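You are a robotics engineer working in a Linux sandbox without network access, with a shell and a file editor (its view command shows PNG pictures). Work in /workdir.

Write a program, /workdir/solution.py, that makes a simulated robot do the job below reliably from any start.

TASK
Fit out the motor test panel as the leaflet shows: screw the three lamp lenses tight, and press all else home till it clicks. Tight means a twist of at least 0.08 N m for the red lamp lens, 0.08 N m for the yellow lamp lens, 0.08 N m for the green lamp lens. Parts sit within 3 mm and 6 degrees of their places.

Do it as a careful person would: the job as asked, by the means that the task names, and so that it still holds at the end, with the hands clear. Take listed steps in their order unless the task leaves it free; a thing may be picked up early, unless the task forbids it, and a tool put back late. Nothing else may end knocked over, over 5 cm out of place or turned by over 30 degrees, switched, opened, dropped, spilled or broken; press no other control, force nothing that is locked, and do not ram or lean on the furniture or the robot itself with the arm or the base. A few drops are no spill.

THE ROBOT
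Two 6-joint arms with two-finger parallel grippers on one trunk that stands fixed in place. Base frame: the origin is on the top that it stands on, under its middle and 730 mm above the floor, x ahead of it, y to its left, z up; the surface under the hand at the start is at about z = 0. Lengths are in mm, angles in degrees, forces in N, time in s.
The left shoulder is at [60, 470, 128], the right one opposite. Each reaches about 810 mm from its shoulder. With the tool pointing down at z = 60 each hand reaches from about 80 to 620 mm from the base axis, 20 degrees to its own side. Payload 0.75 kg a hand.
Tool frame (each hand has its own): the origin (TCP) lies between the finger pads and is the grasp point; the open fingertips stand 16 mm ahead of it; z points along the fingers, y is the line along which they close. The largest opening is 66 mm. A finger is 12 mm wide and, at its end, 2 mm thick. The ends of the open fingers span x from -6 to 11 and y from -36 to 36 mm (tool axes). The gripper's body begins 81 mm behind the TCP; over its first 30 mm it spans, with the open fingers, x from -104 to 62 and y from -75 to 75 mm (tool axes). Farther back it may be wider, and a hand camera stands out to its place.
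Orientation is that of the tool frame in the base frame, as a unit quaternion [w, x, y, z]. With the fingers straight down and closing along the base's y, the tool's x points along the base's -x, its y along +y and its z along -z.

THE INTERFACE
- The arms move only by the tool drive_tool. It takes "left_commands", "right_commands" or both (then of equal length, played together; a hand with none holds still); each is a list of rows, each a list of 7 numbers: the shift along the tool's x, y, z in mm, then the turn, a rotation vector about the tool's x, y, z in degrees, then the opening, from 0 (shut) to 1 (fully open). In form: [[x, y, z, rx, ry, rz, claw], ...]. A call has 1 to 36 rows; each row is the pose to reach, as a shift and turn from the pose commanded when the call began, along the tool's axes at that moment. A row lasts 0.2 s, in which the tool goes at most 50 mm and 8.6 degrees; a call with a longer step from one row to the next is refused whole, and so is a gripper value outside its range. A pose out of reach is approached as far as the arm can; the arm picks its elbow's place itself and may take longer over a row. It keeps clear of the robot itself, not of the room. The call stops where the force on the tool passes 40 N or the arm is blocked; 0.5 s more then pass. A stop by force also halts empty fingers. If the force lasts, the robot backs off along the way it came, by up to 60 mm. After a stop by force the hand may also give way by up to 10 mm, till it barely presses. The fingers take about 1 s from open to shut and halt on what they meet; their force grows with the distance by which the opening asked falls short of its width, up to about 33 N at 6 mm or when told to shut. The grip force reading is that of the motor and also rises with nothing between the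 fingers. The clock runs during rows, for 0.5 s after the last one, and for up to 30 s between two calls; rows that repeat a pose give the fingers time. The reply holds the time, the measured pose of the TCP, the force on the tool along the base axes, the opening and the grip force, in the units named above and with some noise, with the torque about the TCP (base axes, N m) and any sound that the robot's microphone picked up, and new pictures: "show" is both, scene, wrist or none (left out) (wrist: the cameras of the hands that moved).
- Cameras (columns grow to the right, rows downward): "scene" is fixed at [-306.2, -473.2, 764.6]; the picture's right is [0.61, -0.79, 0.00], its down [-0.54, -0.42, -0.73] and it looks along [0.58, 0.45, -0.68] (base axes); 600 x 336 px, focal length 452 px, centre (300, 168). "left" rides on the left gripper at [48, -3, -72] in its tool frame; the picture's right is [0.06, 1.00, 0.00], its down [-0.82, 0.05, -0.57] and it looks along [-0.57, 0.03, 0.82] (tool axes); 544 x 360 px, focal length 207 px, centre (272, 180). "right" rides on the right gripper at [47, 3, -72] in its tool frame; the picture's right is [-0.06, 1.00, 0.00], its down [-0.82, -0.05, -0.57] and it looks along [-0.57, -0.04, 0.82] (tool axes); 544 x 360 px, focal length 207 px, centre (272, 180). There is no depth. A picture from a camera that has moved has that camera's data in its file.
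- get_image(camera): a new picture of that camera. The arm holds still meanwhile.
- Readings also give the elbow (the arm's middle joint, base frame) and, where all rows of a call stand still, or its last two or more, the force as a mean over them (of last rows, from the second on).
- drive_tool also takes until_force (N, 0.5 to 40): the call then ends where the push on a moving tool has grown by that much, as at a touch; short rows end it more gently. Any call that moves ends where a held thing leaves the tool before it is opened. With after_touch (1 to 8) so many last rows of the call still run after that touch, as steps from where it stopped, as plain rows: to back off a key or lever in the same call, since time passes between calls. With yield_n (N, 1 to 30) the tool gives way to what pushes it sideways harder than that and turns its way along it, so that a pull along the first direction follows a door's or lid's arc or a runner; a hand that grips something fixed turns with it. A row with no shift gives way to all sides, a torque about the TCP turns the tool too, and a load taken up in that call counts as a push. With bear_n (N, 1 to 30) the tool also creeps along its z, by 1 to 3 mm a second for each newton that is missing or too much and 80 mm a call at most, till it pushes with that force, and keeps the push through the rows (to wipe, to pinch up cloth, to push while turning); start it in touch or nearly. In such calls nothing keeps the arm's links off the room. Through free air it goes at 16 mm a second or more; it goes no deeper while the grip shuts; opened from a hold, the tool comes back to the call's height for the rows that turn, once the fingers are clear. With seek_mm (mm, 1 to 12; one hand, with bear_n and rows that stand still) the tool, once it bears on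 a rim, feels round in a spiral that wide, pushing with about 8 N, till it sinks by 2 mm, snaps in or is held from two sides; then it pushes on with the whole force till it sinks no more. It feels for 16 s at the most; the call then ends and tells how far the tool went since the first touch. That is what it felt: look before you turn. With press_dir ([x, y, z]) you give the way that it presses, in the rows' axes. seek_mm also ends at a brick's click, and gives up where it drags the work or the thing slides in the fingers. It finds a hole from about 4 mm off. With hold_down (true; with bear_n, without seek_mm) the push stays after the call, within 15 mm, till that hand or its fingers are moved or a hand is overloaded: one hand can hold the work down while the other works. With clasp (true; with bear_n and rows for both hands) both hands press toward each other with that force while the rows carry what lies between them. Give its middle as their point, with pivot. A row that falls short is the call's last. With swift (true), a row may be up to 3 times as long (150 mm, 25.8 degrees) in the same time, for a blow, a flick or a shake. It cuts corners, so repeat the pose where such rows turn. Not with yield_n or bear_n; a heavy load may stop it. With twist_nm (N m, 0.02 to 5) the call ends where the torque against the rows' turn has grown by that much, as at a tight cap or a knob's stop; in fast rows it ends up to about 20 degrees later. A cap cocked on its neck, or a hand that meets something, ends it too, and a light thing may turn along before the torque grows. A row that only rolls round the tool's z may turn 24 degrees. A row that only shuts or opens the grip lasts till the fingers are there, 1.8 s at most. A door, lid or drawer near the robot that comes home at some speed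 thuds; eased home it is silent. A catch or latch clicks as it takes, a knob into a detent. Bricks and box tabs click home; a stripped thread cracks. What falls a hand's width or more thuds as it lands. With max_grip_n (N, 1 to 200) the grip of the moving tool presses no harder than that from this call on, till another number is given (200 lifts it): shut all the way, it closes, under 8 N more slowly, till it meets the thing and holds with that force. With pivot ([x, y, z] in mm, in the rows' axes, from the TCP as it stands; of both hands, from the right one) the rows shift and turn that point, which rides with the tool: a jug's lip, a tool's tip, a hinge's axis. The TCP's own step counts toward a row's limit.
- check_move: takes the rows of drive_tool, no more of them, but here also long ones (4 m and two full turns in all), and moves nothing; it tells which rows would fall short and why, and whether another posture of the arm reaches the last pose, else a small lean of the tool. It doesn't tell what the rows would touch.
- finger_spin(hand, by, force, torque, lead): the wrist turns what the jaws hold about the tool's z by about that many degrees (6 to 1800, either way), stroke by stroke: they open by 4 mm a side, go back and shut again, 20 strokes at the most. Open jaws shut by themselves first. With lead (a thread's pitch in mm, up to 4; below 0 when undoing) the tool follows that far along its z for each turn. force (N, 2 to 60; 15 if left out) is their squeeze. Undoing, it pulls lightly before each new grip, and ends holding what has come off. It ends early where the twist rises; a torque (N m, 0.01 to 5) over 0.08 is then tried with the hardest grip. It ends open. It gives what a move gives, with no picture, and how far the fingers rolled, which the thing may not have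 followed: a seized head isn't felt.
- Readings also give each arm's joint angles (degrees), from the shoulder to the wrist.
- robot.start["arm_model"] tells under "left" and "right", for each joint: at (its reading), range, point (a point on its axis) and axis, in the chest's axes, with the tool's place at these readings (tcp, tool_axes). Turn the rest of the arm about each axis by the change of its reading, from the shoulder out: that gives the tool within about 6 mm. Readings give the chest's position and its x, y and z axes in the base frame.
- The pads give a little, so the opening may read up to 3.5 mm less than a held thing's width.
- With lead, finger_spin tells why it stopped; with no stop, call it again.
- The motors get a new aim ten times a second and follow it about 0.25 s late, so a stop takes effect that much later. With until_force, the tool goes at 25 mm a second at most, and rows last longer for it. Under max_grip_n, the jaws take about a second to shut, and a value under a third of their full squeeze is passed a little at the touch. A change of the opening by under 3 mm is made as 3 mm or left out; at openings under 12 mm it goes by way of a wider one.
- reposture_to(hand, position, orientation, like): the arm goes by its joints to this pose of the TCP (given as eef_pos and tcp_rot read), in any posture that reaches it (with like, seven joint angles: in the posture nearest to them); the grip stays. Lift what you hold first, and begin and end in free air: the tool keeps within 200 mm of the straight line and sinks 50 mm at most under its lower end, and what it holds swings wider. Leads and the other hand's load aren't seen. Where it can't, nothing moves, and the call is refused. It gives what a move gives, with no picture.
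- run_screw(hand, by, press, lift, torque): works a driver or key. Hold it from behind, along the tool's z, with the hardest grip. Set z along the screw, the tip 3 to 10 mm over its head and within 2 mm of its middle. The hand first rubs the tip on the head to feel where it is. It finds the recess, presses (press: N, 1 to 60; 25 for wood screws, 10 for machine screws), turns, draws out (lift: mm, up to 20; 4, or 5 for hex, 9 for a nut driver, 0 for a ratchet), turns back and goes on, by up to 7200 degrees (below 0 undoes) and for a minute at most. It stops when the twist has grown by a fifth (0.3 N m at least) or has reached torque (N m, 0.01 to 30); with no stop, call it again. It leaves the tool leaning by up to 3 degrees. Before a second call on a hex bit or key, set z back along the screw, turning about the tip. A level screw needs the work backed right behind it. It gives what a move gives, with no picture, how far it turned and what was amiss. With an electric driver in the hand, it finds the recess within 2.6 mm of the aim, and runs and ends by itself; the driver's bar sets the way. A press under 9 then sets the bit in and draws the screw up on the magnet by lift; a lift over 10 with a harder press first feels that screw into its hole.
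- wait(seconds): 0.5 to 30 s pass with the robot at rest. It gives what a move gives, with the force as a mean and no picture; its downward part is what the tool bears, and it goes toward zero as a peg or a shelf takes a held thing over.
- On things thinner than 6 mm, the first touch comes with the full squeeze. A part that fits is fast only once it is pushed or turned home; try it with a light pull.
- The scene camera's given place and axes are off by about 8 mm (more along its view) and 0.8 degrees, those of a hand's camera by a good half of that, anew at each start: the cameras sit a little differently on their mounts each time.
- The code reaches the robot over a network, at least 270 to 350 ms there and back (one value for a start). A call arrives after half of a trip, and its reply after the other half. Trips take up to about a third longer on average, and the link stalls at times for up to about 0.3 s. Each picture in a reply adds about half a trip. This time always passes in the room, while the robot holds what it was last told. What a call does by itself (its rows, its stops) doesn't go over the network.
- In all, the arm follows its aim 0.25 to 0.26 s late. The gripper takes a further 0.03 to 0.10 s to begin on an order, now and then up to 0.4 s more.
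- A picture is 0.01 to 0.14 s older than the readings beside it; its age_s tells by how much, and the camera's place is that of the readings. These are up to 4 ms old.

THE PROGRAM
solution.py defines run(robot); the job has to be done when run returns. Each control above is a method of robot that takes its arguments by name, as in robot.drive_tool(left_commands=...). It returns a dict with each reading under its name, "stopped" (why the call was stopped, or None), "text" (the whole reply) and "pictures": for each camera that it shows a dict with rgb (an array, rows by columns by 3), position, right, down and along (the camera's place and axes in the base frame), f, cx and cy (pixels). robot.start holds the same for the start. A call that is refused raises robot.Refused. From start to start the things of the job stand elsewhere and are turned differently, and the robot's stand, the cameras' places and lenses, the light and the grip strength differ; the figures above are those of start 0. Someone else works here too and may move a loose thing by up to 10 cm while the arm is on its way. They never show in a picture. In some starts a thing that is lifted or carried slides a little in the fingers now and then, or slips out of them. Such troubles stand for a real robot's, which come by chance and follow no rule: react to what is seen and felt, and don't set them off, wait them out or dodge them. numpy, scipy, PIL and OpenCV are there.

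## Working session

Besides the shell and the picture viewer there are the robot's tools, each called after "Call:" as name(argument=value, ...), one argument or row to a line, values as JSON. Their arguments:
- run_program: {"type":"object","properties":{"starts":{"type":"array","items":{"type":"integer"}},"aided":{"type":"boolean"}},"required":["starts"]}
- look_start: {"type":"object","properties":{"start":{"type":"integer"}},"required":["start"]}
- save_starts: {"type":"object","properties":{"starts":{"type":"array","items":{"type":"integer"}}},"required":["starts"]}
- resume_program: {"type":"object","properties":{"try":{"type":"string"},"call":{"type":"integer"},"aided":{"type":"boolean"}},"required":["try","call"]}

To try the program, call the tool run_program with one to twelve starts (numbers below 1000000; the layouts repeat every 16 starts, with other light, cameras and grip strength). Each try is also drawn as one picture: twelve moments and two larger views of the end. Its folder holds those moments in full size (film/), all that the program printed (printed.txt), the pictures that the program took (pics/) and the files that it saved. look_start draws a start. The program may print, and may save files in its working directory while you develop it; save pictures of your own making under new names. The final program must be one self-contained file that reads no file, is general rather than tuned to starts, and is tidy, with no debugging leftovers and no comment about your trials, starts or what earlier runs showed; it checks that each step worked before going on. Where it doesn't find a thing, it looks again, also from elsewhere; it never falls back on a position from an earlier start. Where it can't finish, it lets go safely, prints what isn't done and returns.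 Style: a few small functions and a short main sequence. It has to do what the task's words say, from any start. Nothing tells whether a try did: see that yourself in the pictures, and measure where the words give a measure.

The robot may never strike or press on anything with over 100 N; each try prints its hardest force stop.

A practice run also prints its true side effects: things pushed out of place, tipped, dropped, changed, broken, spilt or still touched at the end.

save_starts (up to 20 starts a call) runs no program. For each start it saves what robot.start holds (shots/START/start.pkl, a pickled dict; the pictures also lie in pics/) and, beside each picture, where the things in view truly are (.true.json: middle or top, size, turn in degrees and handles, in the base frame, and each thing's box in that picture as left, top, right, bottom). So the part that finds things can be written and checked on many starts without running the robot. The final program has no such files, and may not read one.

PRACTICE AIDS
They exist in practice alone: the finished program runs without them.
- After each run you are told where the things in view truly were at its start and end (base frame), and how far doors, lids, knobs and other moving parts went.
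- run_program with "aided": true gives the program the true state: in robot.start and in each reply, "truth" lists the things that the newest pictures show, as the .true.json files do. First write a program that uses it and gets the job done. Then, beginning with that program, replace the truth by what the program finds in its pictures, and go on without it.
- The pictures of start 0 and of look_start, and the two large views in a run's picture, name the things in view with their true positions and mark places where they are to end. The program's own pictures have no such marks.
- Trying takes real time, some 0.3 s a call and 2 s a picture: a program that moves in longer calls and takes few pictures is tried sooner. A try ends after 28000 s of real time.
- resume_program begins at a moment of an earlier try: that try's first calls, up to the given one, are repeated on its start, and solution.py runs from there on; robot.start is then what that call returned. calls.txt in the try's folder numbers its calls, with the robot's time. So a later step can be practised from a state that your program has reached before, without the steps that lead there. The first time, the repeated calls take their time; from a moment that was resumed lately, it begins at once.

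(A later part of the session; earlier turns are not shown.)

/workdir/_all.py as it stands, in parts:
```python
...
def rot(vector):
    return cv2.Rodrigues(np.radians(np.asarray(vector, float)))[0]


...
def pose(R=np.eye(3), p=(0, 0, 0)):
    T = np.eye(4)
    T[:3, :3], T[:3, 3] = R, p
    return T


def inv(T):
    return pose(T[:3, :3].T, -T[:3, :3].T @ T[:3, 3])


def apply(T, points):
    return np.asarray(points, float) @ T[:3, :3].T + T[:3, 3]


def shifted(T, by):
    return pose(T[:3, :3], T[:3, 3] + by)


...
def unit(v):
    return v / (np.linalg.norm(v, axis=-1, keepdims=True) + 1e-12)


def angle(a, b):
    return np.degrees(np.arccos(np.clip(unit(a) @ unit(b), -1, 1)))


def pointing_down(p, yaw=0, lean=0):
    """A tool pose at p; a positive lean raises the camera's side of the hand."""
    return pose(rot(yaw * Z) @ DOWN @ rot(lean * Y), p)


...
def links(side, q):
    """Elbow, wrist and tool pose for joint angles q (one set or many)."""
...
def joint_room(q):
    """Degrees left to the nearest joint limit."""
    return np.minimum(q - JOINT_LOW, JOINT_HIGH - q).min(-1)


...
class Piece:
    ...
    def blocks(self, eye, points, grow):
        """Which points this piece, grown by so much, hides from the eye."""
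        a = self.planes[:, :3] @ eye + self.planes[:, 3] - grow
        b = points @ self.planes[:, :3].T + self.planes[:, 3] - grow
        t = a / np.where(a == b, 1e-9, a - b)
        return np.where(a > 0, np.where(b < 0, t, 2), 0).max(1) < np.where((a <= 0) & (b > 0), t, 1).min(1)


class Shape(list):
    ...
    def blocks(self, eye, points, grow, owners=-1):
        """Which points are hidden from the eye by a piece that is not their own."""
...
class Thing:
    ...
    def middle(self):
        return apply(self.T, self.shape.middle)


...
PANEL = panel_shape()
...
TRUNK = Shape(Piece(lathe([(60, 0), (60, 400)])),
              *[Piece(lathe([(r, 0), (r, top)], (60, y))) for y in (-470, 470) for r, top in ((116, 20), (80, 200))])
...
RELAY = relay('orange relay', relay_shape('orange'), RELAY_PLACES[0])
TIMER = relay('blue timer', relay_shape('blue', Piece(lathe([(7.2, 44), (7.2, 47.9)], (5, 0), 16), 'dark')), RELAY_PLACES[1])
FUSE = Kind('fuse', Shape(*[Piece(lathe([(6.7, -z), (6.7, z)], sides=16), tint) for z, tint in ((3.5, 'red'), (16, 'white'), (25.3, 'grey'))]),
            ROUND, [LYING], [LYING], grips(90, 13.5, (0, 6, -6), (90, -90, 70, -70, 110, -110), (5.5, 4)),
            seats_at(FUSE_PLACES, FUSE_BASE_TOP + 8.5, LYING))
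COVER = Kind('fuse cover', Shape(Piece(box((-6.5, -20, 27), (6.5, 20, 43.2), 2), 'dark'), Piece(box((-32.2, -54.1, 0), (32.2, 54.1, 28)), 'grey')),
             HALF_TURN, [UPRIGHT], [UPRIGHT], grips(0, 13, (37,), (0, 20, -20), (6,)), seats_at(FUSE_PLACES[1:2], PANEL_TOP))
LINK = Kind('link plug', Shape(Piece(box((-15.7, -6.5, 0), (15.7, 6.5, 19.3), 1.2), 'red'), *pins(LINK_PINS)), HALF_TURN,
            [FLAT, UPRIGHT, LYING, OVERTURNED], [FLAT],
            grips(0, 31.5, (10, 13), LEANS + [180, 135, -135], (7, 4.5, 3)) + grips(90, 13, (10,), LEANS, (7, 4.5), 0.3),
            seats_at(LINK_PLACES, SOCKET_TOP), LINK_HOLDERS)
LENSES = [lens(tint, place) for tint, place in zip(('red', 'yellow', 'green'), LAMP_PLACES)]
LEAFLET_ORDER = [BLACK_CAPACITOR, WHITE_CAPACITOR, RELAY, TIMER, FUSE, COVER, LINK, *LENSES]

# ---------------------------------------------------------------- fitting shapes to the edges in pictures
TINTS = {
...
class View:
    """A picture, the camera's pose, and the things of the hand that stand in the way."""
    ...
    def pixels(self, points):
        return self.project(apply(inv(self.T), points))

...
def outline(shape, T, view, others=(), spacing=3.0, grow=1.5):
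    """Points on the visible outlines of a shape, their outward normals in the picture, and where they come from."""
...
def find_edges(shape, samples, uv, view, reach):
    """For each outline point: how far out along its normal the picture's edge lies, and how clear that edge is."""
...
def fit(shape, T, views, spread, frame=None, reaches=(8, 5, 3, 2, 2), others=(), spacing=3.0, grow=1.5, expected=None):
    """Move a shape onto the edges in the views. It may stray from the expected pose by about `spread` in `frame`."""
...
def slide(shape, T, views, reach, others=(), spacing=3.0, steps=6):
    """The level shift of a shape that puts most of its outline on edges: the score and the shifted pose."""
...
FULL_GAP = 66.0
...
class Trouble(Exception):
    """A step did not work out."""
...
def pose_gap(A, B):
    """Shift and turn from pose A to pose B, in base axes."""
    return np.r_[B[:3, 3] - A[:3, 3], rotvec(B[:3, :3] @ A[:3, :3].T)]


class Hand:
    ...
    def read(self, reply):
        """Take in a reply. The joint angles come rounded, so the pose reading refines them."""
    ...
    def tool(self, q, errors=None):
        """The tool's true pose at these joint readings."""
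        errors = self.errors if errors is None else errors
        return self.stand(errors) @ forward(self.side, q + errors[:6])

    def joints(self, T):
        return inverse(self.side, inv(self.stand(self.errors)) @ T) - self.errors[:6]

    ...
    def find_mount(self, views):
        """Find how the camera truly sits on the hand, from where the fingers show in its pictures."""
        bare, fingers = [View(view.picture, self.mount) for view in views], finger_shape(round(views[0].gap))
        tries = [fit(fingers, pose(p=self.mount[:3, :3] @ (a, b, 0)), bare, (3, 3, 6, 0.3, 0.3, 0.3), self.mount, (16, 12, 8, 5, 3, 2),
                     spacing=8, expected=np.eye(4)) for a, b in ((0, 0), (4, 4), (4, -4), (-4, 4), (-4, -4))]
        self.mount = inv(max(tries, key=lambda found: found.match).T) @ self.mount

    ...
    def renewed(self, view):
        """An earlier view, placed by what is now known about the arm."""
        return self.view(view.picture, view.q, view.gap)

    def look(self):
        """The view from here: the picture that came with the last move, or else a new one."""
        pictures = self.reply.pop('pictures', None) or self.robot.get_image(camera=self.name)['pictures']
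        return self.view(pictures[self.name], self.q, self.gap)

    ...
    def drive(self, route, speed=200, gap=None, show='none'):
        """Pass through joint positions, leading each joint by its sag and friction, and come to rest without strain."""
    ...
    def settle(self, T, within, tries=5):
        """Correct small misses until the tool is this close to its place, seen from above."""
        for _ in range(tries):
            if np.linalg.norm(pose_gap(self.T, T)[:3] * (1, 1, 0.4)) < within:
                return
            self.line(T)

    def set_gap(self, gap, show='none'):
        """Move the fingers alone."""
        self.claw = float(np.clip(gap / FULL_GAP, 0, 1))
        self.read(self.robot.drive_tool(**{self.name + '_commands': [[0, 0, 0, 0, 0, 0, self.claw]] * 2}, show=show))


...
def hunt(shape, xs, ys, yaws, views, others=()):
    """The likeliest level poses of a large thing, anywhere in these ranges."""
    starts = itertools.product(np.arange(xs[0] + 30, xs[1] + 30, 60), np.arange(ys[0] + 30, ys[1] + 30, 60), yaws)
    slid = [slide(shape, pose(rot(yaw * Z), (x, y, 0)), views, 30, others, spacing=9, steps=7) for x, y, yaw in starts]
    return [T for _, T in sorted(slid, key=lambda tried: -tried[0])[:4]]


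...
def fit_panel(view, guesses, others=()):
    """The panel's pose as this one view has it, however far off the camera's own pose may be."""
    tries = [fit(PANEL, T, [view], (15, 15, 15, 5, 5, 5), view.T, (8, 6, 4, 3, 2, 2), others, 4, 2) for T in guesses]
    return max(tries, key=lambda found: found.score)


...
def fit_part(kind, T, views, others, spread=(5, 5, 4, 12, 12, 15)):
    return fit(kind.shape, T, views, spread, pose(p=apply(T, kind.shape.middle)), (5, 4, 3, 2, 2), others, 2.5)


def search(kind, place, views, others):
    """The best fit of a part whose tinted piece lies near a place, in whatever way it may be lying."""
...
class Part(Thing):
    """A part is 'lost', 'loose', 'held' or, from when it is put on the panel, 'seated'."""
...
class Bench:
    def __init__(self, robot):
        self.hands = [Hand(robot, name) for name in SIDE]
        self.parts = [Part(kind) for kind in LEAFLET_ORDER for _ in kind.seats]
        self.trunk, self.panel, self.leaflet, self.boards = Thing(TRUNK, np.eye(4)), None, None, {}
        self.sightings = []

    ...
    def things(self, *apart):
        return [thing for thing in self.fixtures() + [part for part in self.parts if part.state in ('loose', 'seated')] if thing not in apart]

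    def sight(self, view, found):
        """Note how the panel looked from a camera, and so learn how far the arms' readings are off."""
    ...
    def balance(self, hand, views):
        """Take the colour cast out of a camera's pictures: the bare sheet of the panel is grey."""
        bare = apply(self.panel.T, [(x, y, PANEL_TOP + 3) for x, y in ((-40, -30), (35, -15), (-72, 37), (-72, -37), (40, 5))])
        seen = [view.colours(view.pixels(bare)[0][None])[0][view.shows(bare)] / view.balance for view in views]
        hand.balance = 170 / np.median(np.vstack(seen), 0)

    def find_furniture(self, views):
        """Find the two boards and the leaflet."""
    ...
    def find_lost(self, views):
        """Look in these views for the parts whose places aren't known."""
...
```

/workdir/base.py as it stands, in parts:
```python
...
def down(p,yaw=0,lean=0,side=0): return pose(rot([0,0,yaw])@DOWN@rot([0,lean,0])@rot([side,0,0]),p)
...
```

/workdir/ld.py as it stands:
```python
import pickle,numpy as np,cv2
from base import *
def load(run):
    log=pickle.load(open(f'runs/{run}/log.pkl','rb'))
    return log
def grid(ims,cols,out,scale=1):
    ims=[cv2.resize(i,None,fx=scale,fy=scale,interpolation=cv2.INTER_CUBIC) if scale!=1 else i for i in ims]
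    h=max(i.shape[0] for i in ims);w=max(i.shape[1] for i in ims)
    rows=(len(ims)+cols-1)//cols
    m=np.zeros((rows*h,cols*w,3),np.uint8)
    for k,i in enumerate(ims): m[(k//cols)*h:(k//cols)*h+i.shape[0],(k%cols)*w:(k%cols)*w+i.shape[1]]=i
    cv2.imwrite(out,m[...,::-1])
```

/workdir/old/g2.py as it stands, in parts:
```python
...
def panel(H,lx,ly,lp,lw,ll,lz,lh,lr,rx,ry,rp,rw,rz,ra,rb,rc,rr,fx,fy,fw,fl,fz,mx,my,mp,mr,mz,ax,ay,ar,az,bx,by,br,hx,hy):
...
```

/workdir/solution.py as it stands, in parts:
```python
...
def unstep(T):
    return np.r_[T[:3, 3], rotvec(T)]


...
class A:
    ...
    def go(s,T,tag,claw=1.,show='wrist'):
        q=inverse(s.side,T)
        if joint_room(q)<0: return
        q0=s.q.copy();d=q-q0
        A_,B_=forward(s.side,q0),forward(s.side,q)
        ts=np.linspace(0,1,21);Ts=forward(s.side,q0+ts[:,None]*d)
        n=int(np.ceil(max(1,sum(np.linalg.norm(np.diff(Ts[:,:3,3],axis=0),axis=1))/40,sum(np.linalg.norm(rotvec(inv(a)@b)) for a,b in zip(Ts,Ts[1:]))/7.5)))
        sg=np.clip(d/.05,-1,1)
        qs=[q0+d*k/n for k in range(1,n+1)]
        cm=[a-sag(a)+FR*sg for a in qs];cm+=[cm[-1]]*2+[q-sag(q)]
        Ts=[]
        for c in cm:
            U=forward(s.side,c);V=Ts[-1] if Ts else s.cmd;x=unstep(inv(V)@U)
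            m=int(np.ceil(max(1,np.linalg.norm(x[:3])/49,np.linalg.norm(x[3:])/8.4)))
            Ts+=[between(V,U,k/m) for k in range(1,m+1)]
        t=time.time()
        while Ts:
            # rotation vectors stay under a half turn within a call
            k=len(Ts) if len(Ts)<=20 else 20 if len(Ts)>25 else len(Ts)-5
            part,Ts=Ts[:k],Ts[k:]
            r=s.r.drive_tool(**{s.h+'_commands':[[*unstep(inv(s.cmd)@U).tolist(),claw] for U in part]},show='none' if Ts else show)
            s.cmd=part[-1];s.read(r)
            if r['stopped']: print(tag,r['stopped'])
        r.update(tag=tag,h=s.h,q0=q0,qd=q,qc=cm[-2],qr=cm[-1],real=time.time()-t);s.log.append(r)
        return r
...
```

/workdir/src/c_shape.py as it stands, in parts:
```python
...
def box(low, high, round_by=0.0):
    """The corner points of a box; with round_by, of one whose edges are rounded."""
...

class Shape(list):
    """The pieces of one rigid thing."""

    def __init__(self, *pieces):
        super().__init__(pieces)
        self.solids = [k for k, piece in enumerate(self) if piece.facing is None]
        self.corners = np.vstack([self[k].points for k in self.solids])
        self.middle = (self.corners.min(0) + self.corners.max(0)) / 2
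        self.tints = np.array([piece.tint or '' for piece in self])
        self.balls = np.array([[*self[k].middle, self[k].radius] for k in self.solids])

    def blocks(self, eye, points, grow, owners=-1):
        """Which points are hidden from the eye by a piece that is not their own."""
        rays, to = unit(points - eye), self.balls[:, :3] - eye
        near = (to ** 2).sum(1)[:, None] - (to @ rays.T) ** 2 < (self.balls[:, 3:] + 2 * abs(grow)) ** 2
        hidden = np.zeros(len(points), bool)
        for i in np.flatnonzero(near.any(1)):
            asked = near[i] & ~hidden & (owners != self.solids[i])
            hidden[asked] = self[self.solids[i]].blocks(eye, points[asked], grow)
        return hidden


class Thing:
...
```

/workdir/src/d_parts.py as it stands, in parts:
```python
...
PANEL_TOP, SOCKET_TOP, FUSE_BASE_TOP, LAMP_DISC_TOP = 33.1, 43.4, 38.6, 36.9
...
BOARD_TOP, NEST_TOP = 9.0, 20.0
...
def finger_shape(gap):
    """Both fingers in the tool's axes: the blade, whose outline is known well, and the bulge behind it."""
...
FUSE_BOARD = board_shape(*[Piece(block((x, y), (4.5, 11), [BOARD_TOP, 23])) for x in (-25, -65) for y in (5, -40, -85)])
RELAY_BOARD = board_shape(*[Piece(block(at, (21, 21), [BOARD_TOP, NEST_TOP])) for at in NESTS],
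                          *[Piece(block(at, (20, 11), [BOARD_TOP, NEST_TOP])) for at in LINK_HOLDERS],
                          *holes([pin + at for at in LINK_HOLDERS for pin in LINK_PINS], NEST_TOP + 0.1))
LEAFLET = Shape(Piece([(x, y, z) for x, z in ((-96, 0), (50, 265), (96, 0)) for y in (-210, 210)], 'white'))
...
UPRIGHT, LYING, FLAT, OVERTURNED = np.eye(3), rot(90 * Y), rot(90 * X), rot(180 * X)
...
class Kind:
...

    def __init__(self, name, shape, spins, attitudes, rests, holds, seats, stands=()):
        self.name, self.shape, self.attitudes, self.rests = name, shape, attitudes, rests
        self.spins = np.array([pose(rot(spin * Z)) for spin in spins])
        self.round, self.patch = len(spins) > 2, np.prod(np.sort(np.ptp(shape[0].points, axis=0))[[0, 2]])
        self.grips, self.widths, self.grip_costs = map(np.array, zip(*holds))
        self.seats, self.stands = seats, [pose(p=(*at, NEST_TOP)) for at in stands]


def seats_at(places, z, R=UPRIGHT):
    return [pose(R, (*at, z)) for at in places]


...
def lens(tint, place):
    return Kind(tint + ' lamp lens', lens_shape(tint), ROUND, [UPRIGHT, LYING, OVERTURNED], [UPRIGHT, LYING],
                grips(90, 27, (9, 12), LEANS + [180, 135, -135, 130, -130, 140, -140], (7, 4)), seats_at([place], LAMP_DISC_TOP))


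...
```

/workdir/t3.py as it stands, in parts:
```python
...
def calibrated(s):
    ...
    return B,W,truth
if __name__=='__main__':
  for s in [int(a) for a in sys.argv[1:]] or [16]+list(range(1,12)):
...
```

```bash
cd /workdir && cat > src/i_space.py <<'E'
# ---------------------------------------------------------------- free space
MAP_CORNER, MAP_SIZE, CELL = np.array([-150, -840]), np.array([660, 1120]), 1.5
MARGINS = (2.5, 6, 13)


def skin(points, spacing):
    """Points all over the surface of a convex body."""
    hull = ConvexHull(points)
    found = [hull.points[hull.vertices]]
    for corners in hull.points[hull.simplices]:
        count = int(2 * np.linalg.norm(np.ptp(corners, axis=0)) / spacing) + 1
        i, j = np.triu_indices(count + 1)
        found.append(np.c_[i, j - i, count - j] @ corners / count)
    found = np.vstack(found)
    return found[np.unique(np.round(found / spacing), axis=0, return_index=True)[1]]


BLADE = skin(finger_shape(0)[0].points, 6)
FINGERTIP = BLADE[BLADE[:, 2] > -22]
FINGER = skin(finger_shape(0)[1].points, 16)
PALM = np.vstack([skin(points, 24) for points in (
    box((-24, -77, -108), (24, 77, -77)), box((22, -18, -105), (63, 18, -62)), box((-40, -45, -240), (40, 45, -105)),
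    [(x, y, z) for x, z in ((-22, -85), (-104, -100), (-122, -130), (-100, -160), (-22, -160)) for y in (-25, 25)])])


def both_fingers(points, gap):
    return np.vstack([(points + gap / 2 * Y) * (1, side, 1) for side in (1, -1)])


@functools.lru_cache(40)
def height_patches(shape, T_bytes):
    """For each solid piece of a placed shape: its cells in the map, and its height there when grown by each margin."""
    T, patches = np.frombuffer(T_bytes).reshape(4, 4), []
    for piece in (shape[k] for k in shape.solids):
        cells = (apply(T, piece.points)[:, :2] - MAP_CORNER) / CELL
        low, high = (np.clip(ends, 0, MAP_SIZE).astype(int) for ends in (cells.min(0) - 13, cells.max(0) + 14))
        x, y = (MAP_CORNER[k] + CELL * (np.arange(low[k], high[k]) + 0.5) for k in (0, 1))
        margins = np.array(MARGINS)[:, None, None]
        top = np.full((3, len(x), len(y)), 999.0)
        bottom = -top
        for a, b, c, d in piece.planes @ inv(T):
            z = (margins - d - a * x[:, None] - b * y) / (c if abs(c) > 1e-4 else 1e-4)
            top, bottom = (top, np.maximum(bottom, z)) if c <= -1e-4 else (np.minimum(top, z), bottom)
        patches.append((np.s_[:, low[0]:high[0], low[1]:high[1]], np.where(top > bottom, top - margins, 0).astype(np.float32)))
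    return patches


class Space:
    """A map of heights. What is free at one height is free straight above it too."""

    def __init__(self, things):
        self.heights = np.zeros((3, *MAP_SIZE), np.float32)
        self.heights[:, int((700 - MAP_CORNER[0]) / CELL):] = 999
        for thing in things:
            for cells, heights in height_patches(thing.shape, thing.T.tobytes()):
                self.heights[cells] = np.maximum(self.heights[cells], heights)

    def above(self, points, margin):
        """How high points are above the map, with everything in it grown sideways by one of the margins."""
        i, j = (np.clip((points[..., k] - MAP_CORNER[k]) / CELL, 0, MAP_SIZE[k] - 1).astype(int) for k in (0, 1))
        return points[..., 2] - self.heights[margin, i, j]

    def room(self, tools, points, margin):
        """For each tool pose, the least height of these points of the hand above the map."""
        points = np.c_[points, np.ones(len(points))].astype(np.float32)
        return self.above((tools[:, :3].astype(np.float32) @ points.T).transpose(0, 2, 1), margin).min(1, initial=999)

    def arm_room(self, hand, qs):
        elbow, wrist, _ = links(hand.side, qs)
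        forearm = wrist[:, None] + np.linspace(0, 1, 7)[:, None] * (elbow - wrist)[:, None]
        return self.above(forearm[:, :, None] + 40 * np.array([X, -X, Y, -Y, -Z]), 2).min((1, 2), initial=999)

    def free_room(self, hand, qs, gap):
        """How much room the arm, and what it holds, has to spare at each of these joint positions on its way."""
        points = np.vstack([both_fingers(FINGERTIP[::3], gap), both_fingers(FINGER, gap), PALM])
        if hand.load:
            points = np.vstack([points, apply(hand.load.T, skin(hand.load.shape.corners, 14))])
        return np.minimum(self.room(hand.tool(qs), points, 2) - 12, self.arm_room(hand, qs) - 10)

    def route(self, hand, goal, gap):
        """Joint positions that lead freely to a goal: straight, or by way of higher ones."""
        ends = hand.T, hand.tool(goal)
        lifts = [[hand.joints(shifted(T, max(0, z - T[2, 3]) * Z)) for T in ends] for z in (130, 190, 260)]
        hubs = [hand.joints(pointing_down((x, hand.side * y, 230))) for x, y in ((290, 150), (290, 330), (220, 230))]
        hubs = [np.r_[hub[:5], spin] for hub in hubs for spin in (hand.q[5], (hand.q[5] + goal[5]) / 2, goal[5])]
        best = -np.inf, None
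        for via in [[], *lifts, *[[up, hub, over] for up, over in lifts[:2] for hub in hubs]]:
            route = [q for q in via if joint_room(q) > -3] + [goal]
            qs = np.vstack([np.linspace(a, b, int(np.abs(b - a).max() / 2) + 2) for a, b in itertools.pairwise([hand.q, *route])])
            room = self.free_room(hand, qs, gap)
            room = room.min() - min(0, room[0], room[-1])
            if room >= -1:
                return route
            best = max(best, (room, route), key=lambda tried: tried[0])
        if best[0] < -8:
            raise Trouble(f'the {hand.name} hand finds no free way')
        return best[1]

    def flat_spots(self, radius, near, count):
        """Roomy level places on the table or on a board, some way apart, on which to put a part down."""
        heights = self.heights[0, ::4, ::4]
        x, y = np.meshgrid(*(MAP_CORNER[k] + 4 * CELL * np.arange(heights.shape[k]) for k in (0, 1)), indexing='ij')
        free = 4 * CELL * sum(cv2.distanceTransform((abs(heights - z) < 0.6).astype(np.uint8), cv2.DIST_L2, 5) for z in (0, BOARD_TOP))
        worth = np.minimum(free, radius + 40) - 0.07 * np.hypot(x - near[0], y - near[1])
        worth[(free < radius + 8) | (x < 120) | (x > 500) | (abs(y) > 560)] = -np.inf
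        found = []
        while len(found) < count and worth.max() > -np.inf:
            at = np.unravel_index(worth.argmax(), worth.shape)
            found.append(np.array([x[at], y[at], heights[at]]))
            worth[np.hypot(x - x[at], y - y[at]) < 110] = -np.inf
        return found


E
cat > src/j_plan.py <<'E'
# ---------------------------------------------------------------- planning grips, and changes of grip
HOVER, PUT_DOWN_COST = 55, 3.0


def squarely(kind, T):
    """A round part's pose, turned about its own axis so that its y axis is level."""
    if not kind.round or abs(T[2, 2]) > 0.995:
        return T
    y = unit(np.cross(Z, T[:3, 2]))
    return pose(np.c_[np.cross(y, T[:3, 2]), y, T[:3, 2]], T[:3, 3])


class Holds:
    """For each of some grips, the best way for one hand to hold a part at a pose: cost, turn of the part and opening."""

    def __init__(self, hand, kind, T, space, grips, widths, steepest=57):
        tools = squarely(kind, T) @ kind.spins[:, None] @ grips
        lean, slant = np.degrees([np.arccos(np.clip(-tools[..., 2, 2], -1, 1)), np.arcsin(np.minimum(abs(tools[..., 2, 1]), 1))])
        cost = np.where((lean < steepest) & (slant < (8 if kind.round and abs(T[2, 2]) < 0.5 else 28)), 0.5 * (lean / 45) ** 2 + 0.5 * (slant / 15) ** 2, np.inf)
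        gaps = np.zeros(cost.shape) + widths
        for width in set(widths):
            chosen = np.isfinite(cost) & (widths == width)
            extra, gaps[chosen] = self.reach_and_room(hand, tools[chosen], width, space)
            cost[chosen] += extra
        best = cost.argmin(0), np.arange(len(grips))
        self.hand, self.cost, self.tools, self.gaps = hand, cost[best], tools[best], gaps[best]

    @staticmethod
    def reach_and_room(hand, tools, width, space):
        qs = hand.joints(tools)
        room = np.minimum(joint_room(qs), joint_room(hand.joints(tools + pose(0 * UPRIGHT, HOVER * Z) - pose(0 * UPRIGHT))) + 2)
        cost = np.where(room > 0, np.maximum(1 - room / 12, 0) ** 2 + (qs[:, 5] / 300) ** 2, np.inf)
        gaps = np.full(len(tools), width + 16.0)
        for points, margin, least in ((both_fingers(FINGERTIP, width + 6), 0, 0.8), (np.vstack([both_fingers(FINGER, width + 6), PALM]), 1, 4)):
            left = np.isfinite(cost)
            room = space.room(tools[left], points, margin) - least
            cost[left] += np.where(room > 0, 0.6 * np.maximum(1 - room / (2.5 + 4 * margin), 0), np.inf)
        left = np.flatnonzero(np.isfinite(cost))
        wide = space.room(tools[left], both_fingers(np.vstack([FINGERTIP, FINGER]), width + 16), 0) > 0.8
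        roomy = np.minimum(space.room(tools[left], both_fingers(FINGERTIP, width + 12), 1), space.room(tools[left], PALM, 2) - 4) > 0.8
        cost[left] += 0.5 * ~wide + 0.4 * ~roomy + np.where(space.arm_room(hand, qs[left]) > 0, 0, np.inf)
        gaps[left[~wide]] = width + 7
        return cost, gaps


class Plan:
    """How to get a part to its seat: in one grip, or by putting it down on the way and taking it anew."""

    def __init__(self, bench, part, seat):
        self.bench, self.kind, self.seat, self.near = bench, part.kind, seat, part.middle
        self.space = Space(bench.things(part))
        self.stops, self.to_go = None, None

    def holds(self, hand, T, steepest=57):
        return Holds(hand, self.kind, T, self.space, self.kind.grips, self.kind.widths, steepest)

    def onward(self, hand):
        """For each grip, the cost of the rest of the way."""
        cost = self.holds(hand, self.bench.panel.T @ self.seat, self.kind.steepest).cost
        return cost if self.stops is None else np.minimum(cost, (self.tables[hand] + self.to_go[:, None]).min(0, initial=np.inf))

    def weigh_stops(self):
        """List the places to put the part down, and find the cost of going on from each."""
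        kind, self.stops = self.kind, []
        for spot in self.space.flat_spots(np.linalg.norm(np.ptp(kind.shape.corners, axis=0)) / 2, (self.near + self.bench.panel.middle) / 2, 4):
            for R in kind.rests:
                for yaw in [0] if kind.round and abs(R[2, 2]) > 0.9 else range(0, 360, 30):
                    points = kind.shape.corners @ (rot(yaw * Z) @ R).T
                    self.stops.append(pose(rot(yaw * Z) @ R, spot - [*(points.min(0) + points.max(0))[:2] / 2, points[:, 2].min()]))
        for stand in (self.bench.boards[-1].T @ stand for stand in kind.stands):
            if self.space.room(stand[None], skin(kind.shape.corners, 6) * (1, 1, 0), 0)[0] > -1:
                self.stops += [stand @ pose(rot(yaw * Z)) for yaw in (range(0, 360, 90) if len(kind.spins) == 1 else [0])]
        self.tables = {hand: np.array([self.holds(hand, T).cost for T in self.stops]).reshape(-1, len(kind.grips)) for hand in self.bench.hands}
        self.to_go = np.full(len(self.stops), np.inf)
        for _ in range(3):
            ways = [self.tables[hand] + kind.grip_costs + self.onward(hand) for hand in self.bench.hands]
            self.to_go = PUT_DOWN_COST + np.hstack(ways).min(1)

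    def take(self, T):
        """The best way to take the part up from this pose: cost, hand, tool pose, width and opening."""
        ways = []
        for hand in self.bench.hands:
            holds = self.holds(hand, T)
            cost = holds.cost + self.kind.grip_costs + self.onward(hand)
            k = cost.argmin()
            ways.append((cost[k], hand, holds.tools[k], self.kind.widths[k], holds.gaps[k]))
        best = min(ways, key=lambda way: way[0])
        if best[0] > PUT_DOWN_COST + 1 and self.stops is None:
            self.weigh_stops()
            return self.take(T)
        return best

    def put(self, hand, width):
        """The best place for the part as it truly lies in the hand: whether it is the seat, tool pose and opening."""
        def way(T, to_go, steepest=60):
            holds = Holds(hand, self.kind, T, self.space, inv(hand.load.T)[None], np.array([width]), steepest)
            return holds.cost[0] + to_go, to_go == 0, holds.tools[0], holds.gaps[0]
        ways = [way(self.bench.panel.T @ self.seat, 0, self.kind.steepest + 3)]
        if np.isinf(ways[0][0]):
            if self.stops is None:
                self.weigh_stops()
            ways += [way(T, min(to_go, 50)) for T, to_go in zip(self.stops, self.to_go)]
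        return min(ways, key=lambda way: way[0])


E
python3 - <<'E'
s=open('/workdir/src/d_parts.py').read()
s=s.replace("holds, seats, stands=()):","holds, seats, stands=(), steepest=57):")
s=s.replace("self.name, self.shape, self.attitudes, self.rests = name, shape, attitudes, rests","self.name, self.shape, self.attitudes, self.rests, self.steepest = name, shape, attitudes, rests, steepest")
s=s.replace("seats_at([place], LAMP_DISC_TOP))","seats_at([place], LAMP_DISC_TOP), steepest=10)")
open('/workdir/src/d_parts.py','w').write(s)
s=open('/workdir/src/c_shape.py').read()
s=s.replace('''class Shape(list):
    """The pieces of one rigid thing."""
''','''class Shape(tuple):
    """The pieces of one rigid thing."""

    def __new__(cls, *pieces):
        return super().__new__(cls, pieces)
''').replace("        super().__init__(pieces)\n","")
open('/workdir/src/c_shape.py','w').write(s)
E
cat > t4.py <<'E'
from t3 import *
def benches(s):
    B,W,truth=calibrated(s)
    f='cache/b%d.pkl'%s
    if not os.path.exists(f):
        B.find_furniture(W);B.find_lost(W)
        pickle.dump(([p.T for p in B.parts],B.boards[1].T,B.boards[-1].T,B.leaflet.T),open(f,'wb'))
    PT,a,b,l=pickle.load(open(f,'rb'))
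    B.boards={1:Thing(FUSE_BOARD,a),-1:Thing(RELAY_BOARD,b)};B.leaflet=Thing(LEAFLET,l)
    for p,T in zip(B.parts,PT): p.T=T;p.state='lost' if T is None else 'loose'
    return B
def desc(T): return '(%d,%d,%d lean %d)'%(*T[:3,3],angle(T[:3,2],-Z))
if __name__=='__main__':
  print(len(FINGERTIP),len(FINGER),len(PALM))
  for s in [int(a) for a in sys.argv[1:]] or [16]+list(range(1,12)):
    B=benches(s);print('start',s);done={}
    for p in B.parts:
        k=done[p.kind]=done.get(p.kind,-1)+1;seat=p.kind.seats[k]
        o='';t0=time.time()
        for n in range(4):
            if p.state!='loose': break
            P=Plan(B,p,seat);c,h,tool,w,gap=P.take(p.T);o+=' | %.1f %s %s g%d'%(c,h.name[0],desc(tool),gap-w)
            if np.isinf(c): break
            h.load=Thing(p.shape,inv(tool)@p.T);c,home,tool,gap=P.put(h,w);o+=' -> %s%s'%('S' if home else '',desc(tool));p.T=tool@h.load.T;h.load=None
            if home: p.state='seated'
        if p.state!='seated': p.T=B.panel.T@seat;p.state='seated';o+=' FAIL'
        print('  %-10s %.1fs'%(p.kind.name[:10],time.time()-t0),o)
E
python3 t4.py 16 1 2
```

```text
77 31 239
start 16
  black capa 0.4s  | 1.2 l (366,285,29 lean 48) g16 -> S(353,155,69 lean 40)
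  white capa 0.1s  | 1.8 l (253,379,30 lean 41) g16 -> S(348,98,73 lean 50)
  orange rel 0.0s  | 1.1 r (196,-334,27 lean 50) g16 -> S(354,17,70 lean 40)
  blue timer 1.2s  | 4.2 r (391,-353,37 lean 1) g16 -> (370,-438,24 lean 0) | 1.1 r (366,-440,17 lean 45) g16 -> S(355,-47,70 lean 45)
  fuse       0.2s  | inf l (192,237,1 lean 175) g0 FAIL
  fuse       0.0s  | 0.4 l (142,325,21 lean 19) g16 -> S(274,126,57 lean 20)
  fuse       0.0s  | 0.2 l (349,237,28 lean 0) g16 -> S(278,163,59 lean 6)
  fuse cover 0.0s  | 0.1 l (355,449,56 lean 1) g16 -> S(282,123,80 lean 0)
  link plug  0.6s  | 5.9 r (300,-377,15 lean 41) g7 -> (349,-165,41 lean 49) | 0.1 r (349,-154,41 lean 0) g16 -> S(282,21,64 lean 0)
  link plug  0.6s  | 5.4 r (185,-229,25 lean 6) g16 -> (120,-207,19 lean 0) | 1.9 r (120,-199,13 lean 45) g16 -> S(282,-24,65 lean 45)
  link plug  0.6s  | 5.1 r (229,-174,29 lean 3) g16 -> (120,-207,19 lean 0) | 1.9 r (120,-199,13 lean 45) g16 -> S(283,-59,65 lean 45)
  red lamp l 0.9s  | 3.4 r (278,-177,31 lean 3) g16 -> (120,-104,21 lean 0) | 0.3 l (122,-108,21 lean 0) g16 -> S(211,124,57 lean 0)
  yellow lam 1.4s  | 7.5 r (324,-101,27 lean 2) g16 -> (266,-190,34 lean 2) | 4.4 r (272,-186,27 lean 40) g16 -> (462,-208,20 lean 49) | 0.1 r (464,-204,21 lean 0) g16 -> S(211,55,57 lean 0)
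  green lamp 0.1s  | 0.1 r (222,-374,24 lean 1) g16 -> S(211,-19,57 lean 0)
start 1
  black capa 0.3s  | 1.1 l (325,199,27 lean 48) g16 -> S(354,99,71 lean 40)
  white capa 2.0s  | 4.3 l (288,401,30 lean 1) g16 -> (332,234,30 lean 6) | 1.2 l (328,234,24 lean 45) g16 -> S(353,39,66 lean 44)
  orange rel 0.0s  | 2.3 r (371,-442,22 lean 38) g7 -> S(352,-45,83 lean 50)
  blue timer 0.0s  | 1.1 r (268,-236,26 lean 49) g16 -> S(352,-105,70 lean 40)
  fuse       0.0s  | 1.5 l (161,197,24 lean 21) g16 -> S(288,33,59 lean 20)
  fuse       0.3s  | inf l (220,399,2 lean 178) g0 FAIL
  fuse       0.2s  | inf l (237,196,4 lean 179) g0 FAIL
  fuse cover 0.0s  | 0.0 l (414,415,54 lean 4) g16 -> S(282,65,80 lean 0)
  link plug  0.0s  | 1.7 r (150,-205,20 lean 49) g16 -> S(280,-50,62 lean 45)
  link plug  0.0s  | 1.5 r (160,-332,23 lean 35) g16 -> S(280,-87,59 lean 50)
  link plug  0.0s  | 0.2 r (276,-361,41 lean 2) g16 -> S(280,-106,64 lean 0)
  red lamp l 0.7s  | 4.5 r (201,-358,24 lean 45) g16 -> (451,-307,22 lean 45) | 0.1 r (458,-312,21 lean 0) g16 -> S(211,73,57 lean 0)
  yellow lam 0.1s  | 0.1 r (414,-207,23 lean 0) g16 -> S(210,-1,57 lean 0)
  green lamp 0.1s  | 0.1 r (410,-430,21 lean 2) g16 -> S(209,-76,57 lean 0)
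start 2
  black capa 0.4s  | 1.2 l (332,249,33 lean 39) g16 -> S(350,152,71 lean 50)
  white capa 0.2s  | 1.7 l (453,453,21 lean 46) g16 -> S(350,96,69 lean 55)
  orange rel 0.0s  | 2.1 r (421,-309,24 lean 38) g16 -> S(353,17,70 lean 55)
  blue timer 1.3s  | 4.3 r (134,-315,22 lean 0) g16 -> (116,-114,18 lean 0) | 1.1 r (112,-116,17 lean 45) g16 -> S(354,-46,70 lean 45)
  fuse       0.0s  | 1.3 l (187,389,20 lean 20) g7 -> S(273,91,57 lean 20)
  fuse       0.0s  | 0.7 l (222,426,28 lean 0) g16 -> S(284,127,59 lean 2)
  fuse       0.0s  | 0.1 l (391,300,28 lean 0) g16 -> S(284,163,59 lean 4)
  fuse cover 0.0s  | 0.1 l (327,424,56 lean 1) g16 -> S(280,123,80 lean 0)
  link plug  0.6s  | 5.5 r (299,-371,19 lean 2) g16 -> (465,-185,19 lean 0) | 2.1 r (462,-180,18 lean 45) g16 -> S(282,5,63 lean 45)
  link plug  0.0s  | 0.1 r (151,-201,32 lean 11) g16 -> S(282,-14,62 lean 0)
  link plug  0.0s  | 1.8 r (230,-177,25 lean 40) g16 -> S(282,-60,64 lean 50)
  red lamp l 0.8s  | inf l (276,-156,26 lean 1) g16 FAIL
  yellow lam 0.1s  | 0.1 r (422,-253,24 lean 1) g16 -> S(210,54,57 lean 0)
  green lamp 0.1s  | 0.1 r (210,-372,23 lean 1) g16 -> S(211,-20,57 lean 0)
```

```bash
cd /workdir && cat > src/k_look.py <<'E'
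# ---------------------------------------------------------------- going about and looking
def park(bench, hand):
    """Take a hand out of the other one's way."""
    home = hand.joints(pointing_down((270, hand.side * 440, 260)))
    if np.abs(hand.q - home)[:3].max() > 8:
        hand.drive(Space(bench.things()).route(hand, home, hand.gap), gap=None if hand.load else FULL_GAP)


def travel(bench, hand, T, gap=None, show='none'):
    for other in bench.hands:
        if other is not hand and other.side * other.T[1, 3] < 330 - min(hand.side * T[1, 3], 0) and hand.side * T[1, 3] < 330:
            park(bench, other)
    hand.drive(Space(bench.things()).route(hand, hand.joints(T), max(hand.gap, gap or 0)), gap=gap, show=show)


def look_from(bench, hand, T):
    travel(bench, hand, T, FULL_GAP, 'wrist')
    return hand.look()


def viewpoints(bench, hand, place, distance):
    """Tool poses from which the hand's camera has a clear view of a place, with their joint positions."""
    turns = [pointing_down((0, 0, 0), yaw, lean) for yaw in range(0, 360, 30) for lean in (0, 18, -18, 35, -35)]
    tools = np.array([shifted(T, place - apply(T, (12, aside, distance))) for T in turns for aside in (-55, 0, 55)])
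    qs = hand.joints(tools)
    good = np.flatnonzero((joint_room(qs) > 3) & (Space(bench.things()).free_room(hand, qs, FULL_GAP) > 5))
    fixtures = [thing for thing in bench.fixtures() if thing not in bench.boards.values()]
    good = [k for k in good if not any(thing.shape.blocks(apply(inv(thing.T), (tools[k] @ hand.mount)[:3, 3]), apply(inv(thing.T), [place + 12 * Z]), 0)
                                       for thing in fixtures)]
    return tools[good], qs[good]


def look_at(bench, hand, place, count=2):
    """Close views of a place from different sides."""
    tools, qs = viewpoints(bench, hand, place, 85)
    sights, views = unit((tools @ hand.mount)[:, :3, 3] - place), []
    cost = 150 * (1 + tools[:, 2, 2]) + 150 * np.maximum(0.85 - sights[:, 2], 0)
    for _ in range(min(count, len(tools))):
        k = np.argmin(cost + np.abs(qs - hand.q).max(1) / 3)
        views.append(look_from(bench, hand, tools[k]))
        cost = cost + 4 * np.maximum(34 - angle(sights, sights[k]), 0)
    return views


def sight_panel(bench, view, reach=0):
    """Use a view of the panel to refine what is known about the arms."""
    guess = slide(PANEL, bench.panel.T, [view], reach, spacing=6)[1] if reach else bench.panel.T
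    return bench.sight(view, fit_panel(view, [guess], bench.things(*bench.fixtures())))


def sweep(hand, places, yaw=0):
    """Views from high over the bench."""
    views = []
    for x, y in places:
        hand.drive([hand.joints(pointing_down((x, hand.side * y, 270), yaw))], gap=FULL_GAP, show='wrist')
        views.append(hand.look())
    return views


def meet_panel(bench, hand):
    """Find the panel from above, then look at it from enough sides to know the arm."""
    for place in ((300, 90), (260, 30), (340, 150), (300, -20), (240, 170), (360, 40)):
        view = sweep(hand, [place])[0]
        xs, ys = [bench.panel.T[k, 3] + np.array([-60, 60]) for k in (0, 1)] if bench.panel else [(200, 420), (-180, 240)]
        if bench.sight(view, fit_panel(view, hunt(PANEL, xs, ys, (-10, -6, -2, 2, 6, 10), [view]))):
            break
    else:
        raise Trouble(f'the {hand.name} hand does not find the panel')
    bench.balance(hand, [hand.renewed(view)])
    bench.leaflet = bench.leaflet or Thing(LEAFLET, pose(p=bench.panel.T[:3, 3] + 245 * X))
    tools, qs = viewpoints(bench, hand, bench.panel.middle + hand.side * 30 * Y - 15 * X, 125)
    seen, views = [view.q], []
    for _ in range(8):
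        novelty = np.min([np.minimum(np.linalg.norm((qs - q) * (1, 1, 1, 1.5, 1.5, 0.7), axis=1), 60) for q in seen], 0)
        k = np.argmax(novelty - np.abs(qs - hand.q).max(1) / 8)
        seen.append(qs[k])
        view = look_from(bench, hand, tools[k])
        views += [view] if sight_panel(bench, view, 15) else []
        if len(views) == 4:
            return bench.balance(hand, [hand.renewed(view) for view in views])
    raise Trouble(f'the {hand.name} camera does not show the panel clearly')


ZONE = [(430, 240), (300, 240), (170, 250), (200, 450), (320, 450), (440, 450)]


def survey(bench):
    """Get to know the cameras, the arms and all that is on the bench."""
    views = []
    for hand in bench.hands:
        own = sweep(hand, ZONE)
        hand.find_mount(own)
        views += own
    for hand in bench.hands:
        meet_panel(bench, hand)
        views += sweep(hand, [(440, 60), (150, 110)])
        hand.drive([hand.joints(pointing_down((270, hand.side * 440, 260)))])
    for view in views:
        sight_panel(bench, view.hand.renewed(view), 8)
    views = [view.hand.renewed(view) for view in views]
    bench.find_furniture(views)
    bench.find_lost(views)


E
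cat > src/l_handle.py <<'E'
# ---------------------------------------------------------------- taking up and putting down
def locate(bench, part):
    """Look closely at a part, and return the views."""
    hand = max(bench.hands, key=lambda hand: hand.side * (part.middle[1] - 40))
    views = look_at(bench, hand, part.middle)
    others = bench.things(part)
    found = max(fit_part(part.kind, part.T, views, others), search(part.kind, apply(part.T, part.shape[0].middle), views, others),
                key=lambda found: found.score)
    note('locate', part.kind.name, found.match, found.count, unstep(found.T), apply(found.T, part.shape.middle) - part.middle, views=views, things=[Thing(part.shape, found.T)])
    if found.match < 0.45:
        part.state = 'lost'
        bench.find_lost(views)
        raise Trouble(f'the {part.kind.name} is not where it was')
    part.T = found.T
    return views


def look_in_hand(hand, width, views):
    """Fit the held part to views from the hand's own camera."""
    load = hand.load
    views = [View(view.picture, hand.mount, [Thing(finger_shape(round(width)), np.eye(4))], hand.balance) for view in views]
    found = fit(load.shape, load.T, views, (3, 0.7, 3, 2, 6, 2), pose(p=(0, 0, 8)), (10, 7, 5, 3, 2, 2), spacing=4, grow=1)
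    note('in hand', found.match, found.count, unstep(found.T @ inv(load.T)), views=views, things=[Thing(load.shape, found.T)])
    return found


def pick(bench, part, views, hand, tool, width, gap):
    """Take a part up, after a last look at it."""
    view = look_from(bench, hand, shifted(tool, HOVER * Z))
    last = fit_part(part.kind, part.T, [view], bench.things(part), (2, 2, 1, 3, 3, 5))
    note('last look', last.match, last.count, apply(last.T, part.shape.middle) - part.middle, views=[view], things=[Thing(part.shape, last.T)])
    tool = shifted(tool, (apply(last.T, part.shape.middle) - part.middle) * (1, 1, 0.5))
    part.T = last.T
    hand.line(shifted(tool, 22 * Z), gap=gap)
    hand.line(tool, 60)
    note('at grip', pose_gap(tool, hand.T), hand.force)
    hand.settle(tool, 1.3)
    before = hand.T
    hand.set_gap(0)
    note('shut', hand.gap, width, hand.reply[hand.name + '_finger_force'], pose_gap(before, hand.T), hand.force)
    if not width - 5 < hand.gap < width + 2.5:
        hand.set_gap(gap)
        hand.line(shifted(tool, HOVER * Z))
        raise Trouble(f'the grip on the {part.kind.name} missed')
    T = inv(hand.T) @ part.T
    hand.load, part.state = Thing(part.shape, shifted(T, -apply(T, part.shape.middle)[1] * Y)), 'held'
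    hand.line(shifted(hand.T, (HOVER + 15) * Z), show='wrist')
    view = hand.look()
    hand.load.T = look_in_hand(hand, width, [view]).T
    return view


def put_down(bench, part, hand, tool, gap):
    travel(bench, hand, shifted(tool, HOVER * Z))
    hand.line(shifted(tool, 4 * Z))
    hand.settle(shifted(tool, 4 * Z), 1.3)
    hand.line(shifted(tool, -1 * Z), 30)
    note('put', pose_gap(tool, hand.T), hand.force)
    part.T, part.state, hand.load = hand.T @ hand.load.T, 'loose', None
    hand.set_gap(gap)
    hand.line(shifted(hand.T, HOVER * Z))


E
cat > src/y_rec.py <<'E'
import os, pickle, time
np.set_printoptions(suppress=True, precision=2, linewidth=200)
START = int(os.getcwd().split('start')[-1].split('_')[0]) if 'start' in os.getcwd() else -1
REC = None
NOTE_N = [0]


def _dots(im, v, things, M):
    for t in things:
        s = outline(t.shape, t.T, v, spacing=2)
        if not len(s):
            continue
        u, _ = v.pixels(apply(t.T, s[:, :3]))
        g, su = find_edges(t.shape, s, u, v, 2)
        for p, a, b in zip(u @ M[:, :2].T + M[:, 2], g, su):
            cv2.circle(im, tuple(np.round(p).astype(int)), 1, (0, 255, 255) if abs(a) < .8 and b > .3 else (255, 0, 255), -1)
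    return im


def _crop(v, things, w=50, size=240):
    uv, z = v.pixels(things[0].middle[None])
    w = max(w * .7, np.linalg.norm(np.ptp(things[0].shape.corners, axis=0)) * .65)
    sc = size / (2 * v.f * w / max(z[0], 30))
    M = np.array([[sc, 0, size / 2 - sc * uv[0, 0]], [0, sc, size / 2 - sc * uv[0, 1]]])
    im = np.clip(255 * (np.clip(v.rgb * v.balance, 0, 255) / 255) ** .8, 0, 255).astype(np.uint8)
    return _dots(cv2.warpAffine(im, M, (size, size), flags=cv2.INTER_CUBIC), v, things, M)


def note(*what, views=(), things=()):
    text = ' '.join(('%.2f' % w if isinstance(w, (float, np.floating)) else ' '.join(str(w).split()).replace('[ ', '[')) for w in what)
    line = '%d %.0fs %s' % (REC.n if REC else 0, REC.clock if REC else 0, text)
    if REC and REC.live:
        open('notes.txt', 'a').write(line + '\n')
    else:
        print(line)
    for v in views:
        os.makedirs('n', exist_ok=True)
        im = _crop(v, things)
        cv2.putText(im, line[:34], (2, 12), 0, .42, (255, 255, 255))
        NOTE_N[0] += 1
        cv2.imwrite('n/%04d_%04d.jpg' % (REC.n if REC else 0, NOTE_N[0]), im[..., ::-1])


class Recorder:
    """Logs every call and its reply."""
    live = True

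    def __init__(self, robot):
        global REC
        REC, self.robot, self.n, self.clock, self.Refused = self, robot, 0, 0, robot.Refused
        self.file, self.start, self.truth = open('rec.pkl', 'wb'), robot.start, {}
        self.keep('start', {}, robot.start)

    def keep(self, name, args, reply):
        slim = dict(reply) if isinstance(reply, dict) else reply
        if isinstance(reply, dict):
            self.clock = reply.get('clock', self.clock)
            slim['pictures'] = {k: {**p, 'rgb': cv2.imencode('.png', np.asarray(p['rgb']))[1]} for k, p in (reply.get('pictures') or {}).items()}
            self.truth = reply.get('truth', self.truth)
            extra = [l for l in reply.get('text', '').split('\n') if l and not l.startswith(('left_', 'right_', 'clock', 'chest', 'left joints', 'right joints'))]
            if extra and name not in ('start', 'get_image'):
                note('   >', name, ' | '.join(e[:260] for e in extra if 'picture' not in e and 'truth' not in e[:8])) if any('picture' not in e and 'truth' not in e[:8] for e in extra) else None
        pickle.dump((name, args, slim), self.file)
        self.file.flush()

    def __getattr__(self, name):
        def call(**args):
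            try:
                reply = getattr(self.robot, name)(**args)
            except self.robot.Refused as refusal:
                note('   > REFUSED', name, refusal)
                self.keep(name, args, str(refusal))
                raise
            self.n += 1
            self.keep(name, args, reply)
            return reply
        return call


def save_state(bench, tag):
    index = {id(t): k for k, t in enumerate(bench.hands)}
    state = dict(hands=[{k: v for k, v in h.__dict__.items() if k not in ('robot', 'reply', 'load')} for h in bench.hands],
                 loads=[h.load and h.load.T for h in bench.hands],
                 parts=[{k: v for k, v in p.__dict__.items() if k not in ('kind', 'shape', 'found')} for p in bench.parts], panel=bench.panel.T, leaflet=bench.leaflet.T,
                 boards={k: b.T for k, b in bench.boards.items()}, sightings=[(index[id(s[0])], s[1], *s[3:]) for s in bench.sightings])
    pickle.dump(state, open('state_%d.pkl' % REC.n, 'wb'))
    note('STATE', tag)


def load_state(robot, path):
    state, bench = pickle.load(open(path, 'rb')), Bench.__new__(Bench)
    bench.parts = [Part(kind) for kind in LEAFLET_ORDER for _ in kind.seats]
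    for p, d in zip(bench.parts, state['parts']):
        p.__dict__.update(d)
    bench.hands = []
    for d, T in zip(state['hands'], state['loads']):
        h = Hand.__new__(Hand)
        h.__dict__.update(d, robot=robot, reply={}, load=None if T is None else Thing([p for p in bench.parts if p.state == 'held'][0].shape, T))
        bench.hands.append(h)
    bench.robot, bench.trunk, bench.panel, bench.leaflet = robot, Thing(TRUNK, np.eye(4)), Thing(PANEL, state['panel']), Thing(LEAFLET, state['leaflet'])
    bench.boards = {1: Thing(FUSE_BOARD, state['boards'][1]), -1: Thing(RELAY_BOARD, state['boards'][-1])}
    bench.sightings = [(bench.hands[s[0]], s[1], bench.panel, *s[2:]) for s in state['sightings']]
    return bench


E
cat > x1.py <<'E'
def seat_experiment(bench, part, hand, tool, width, gap, seat, first):
    kind = part.kind
    travel(bench, hand, shifted(tool, HOVER * Z), show='wrist')
    view = hand.look()
    old = hand.load.T
    hand.load.T = look_in_hand(hand, width, [first, view]).T
    view.in_hand.append(Thing(part.shape, hand.T @ hand.load.T))
    note('sight', sight_panel(bench, view))
    goal = tool @ old
    tool = goal @ inv(hand.load.T)
    start = {RELAY: 12, TIMER: 12, LINK: 12, COVER: 22, FUSE: 13}.get(kind, 12)
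    hand.line(shifted(tool, start * Z))
    hand.settle(shifted(tool, start * Z), 0.8)
    save_state(bench, 'above ' + kind.name)
    note('above', pose_gap(tool, hand.T), hand.force)
    for z in list(range(start - 3, -1, -3)) + [-3, -6, -10]:
        hand.line(shifted(tool, z * Z), 30)
        note('down', z, pose_gap(tool, hand.T), hand.force, hand.gap)
    view = hand.look()
    look_in_hand(hand, width, [view])
    if kind not in LENSES:
        r = hand.robot.drive_tool(**{hand.name + '_commands': [[0, 0, 0, 0, 0, 0, 0]] * 10}, bear_n=25, press_dir=(hand.aim[:3, :3].T @ -Z).tolist(), show='wrist')
        hand.read(r)
        note('bear', pose_gap(tool, hand.T), hand.force, hand.gap)
        look_in_hand(hand, width, [hand.look()])
        hand.read(hand.robot.wait(seconds=0.5))
        note('after', pose_gap(tool, hand.T), hand.force, hand.gap)
    else:
        hand.line(shifted(tool, 2 * Z), 30)
        for k in range(2):
            hand.read(hand.robot.finger_spin(hand=hand.name, by=720, force=15, torque=0.12, lead=1.5))
            note('spin', pose_gap(tool, hand.T), hand.force, hand.gap)
    hand.set_gap(gap)
    note('open', pose_gap(tool, hand.T), hand.force, hand.gap)
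    up = hand.aim[:3, :3].T @ Z
    hand.read(hand.robot.drive_tool(**{hand.name + '_commands': [[*(up * k).tolist(), 0, 0, 0, hand.claw] for k in (15, 30, 50, 70)]}))
    note('up', pose_gap(tool, hand.T), hand.force, hand.gap)
    hand.aim, hand.load, part.T, part.state = None, None, goal, 'seated'
    views = look_at(bench, hand, part.middle)
    found = fit_part(kind, part.T, views, bench.things(part))
    note('result', found.match, unstep(inv(bench.panel.T @ seat) @ found.T), views=views, things=[Thing(part.shape, found.T)])


def do_part(bench, part, seat):
    for _ in range(4):
        if part.state != 'loose':
            return note('not loose', part.kind.name)
        try:
            views = locate(bench, part)
            plan = Plan(bench, part, seat)
            cost, hand, tool, width, gap = plan.take(part.T)
            note('take', cost, hand.name, tool[:3, 3], angle(tool[:3, 2], -Z), gap)
            if np.isinf(cost):
                return
            first = pick(bench, part, views, hand, tool, width, gap)
            cost, home, tool, gap = plan.put(hand, width)
            note('put', cost, home, tool[:3, 3], angle(tool[:3, 2], -Z), gap)
            if home:
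                return seat_experiment(bench, part, hand, tool, width, gap, seat, first)
            put_down(bench, part, hand, tool, gap)
        except Trouble as trouble:
            note('TROUBLE', trouble)
            if any(h.load for h in bench.hands):
                raise


def run(robot):
    bench = Bench(Recorder(robot))
    survey(bench)
    save_state(bench, 'survey')
    for p in bench.parts:
        note(p.kind.name, p.state, *([p.middle, p.found.match] if p.state != 'lost' else []))
    todo = {16: [0, 1], 1: [2, 3], 2: [4, 5, 6, 7], 3: [8, 9], 7: [12, 13]}[START]
    seats = [seat for kind in LEAFLET_ORDER for seat in kind.seats]
    for k in todo:
        do_part(bench, bench.parts[k], seats[k])
    print('cpu', time.process_time())
E
cat > build.sh <<'E'
#!/bin/bash
# build.sh x1.py : experiment build; build.sh : final build
cd /workdir
if [ -n "$1" ]; then cat src/[a-w]_*.py src/y_rec.py "$@" > solution.py; else cat src/[a-w]_*.py | grep -v '^ *note(' > solution.py; fi
python3 -c "import ast;ast.parse(open('solution.py').read())" && wc -l solution.py
E
chmod +x build.sh && sed -i "s#^_src=.*#_src=''.join(open(f).read() for f in sorted(glob.glob('/workdir/src/[a-y]_*.py')))#" dev.py && ./build.sh x1.py && cat > t5.py <<'E'
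# dry run of the survey with a fake robot that replays nothing: checks only syntax / planning
from t4 import *
B=benches(1);h=B.hands[0]
t0=time.time();tools,qs=viewpoints(B,h,B.parts[0].middle,85);print(len(tools),time.time()-t0)
tools,qs=viewpoints(B,h,B.panel.middle,125);print(len(tools),time.time()-t0)
h.q=h.joints(pointing_down((270,440,260)))
S=Space(B.things())
for q in qs[::8]:
    t0=time.time();print(len(S.route(h,q,66)),round(time.time()-t0,2),end=' | ');h.q=q
for h in B.hands:
  for x,y in ZONE+[(440,60),(150,110),(300, 90), (260, 30), (340, 150), (300, -20), (240, 170), (360, 40)]: print(round(joint_room(h.joints(pointing_down((x,h.side*y,270))))),end=' ')
E
python3 t5.py
```

```text
1375 solution.py
164 0.1937112808227539
93 0.23097968101501465
1 0.0 | 1 0.0 | 1 0.0 | 1 0.0 | 1 0.0 | 1 0.0 | 1 0.0 | 1 0.0 | 1 0.0 | 1 0.0 | 1 0.0 | 1 0.0 | 17 23 23 16 23 21 -2 22 15 8 18 -2 23 -3 17 24 23 17 24 22 -2 22 15 8 18 -2 23 -2 
```

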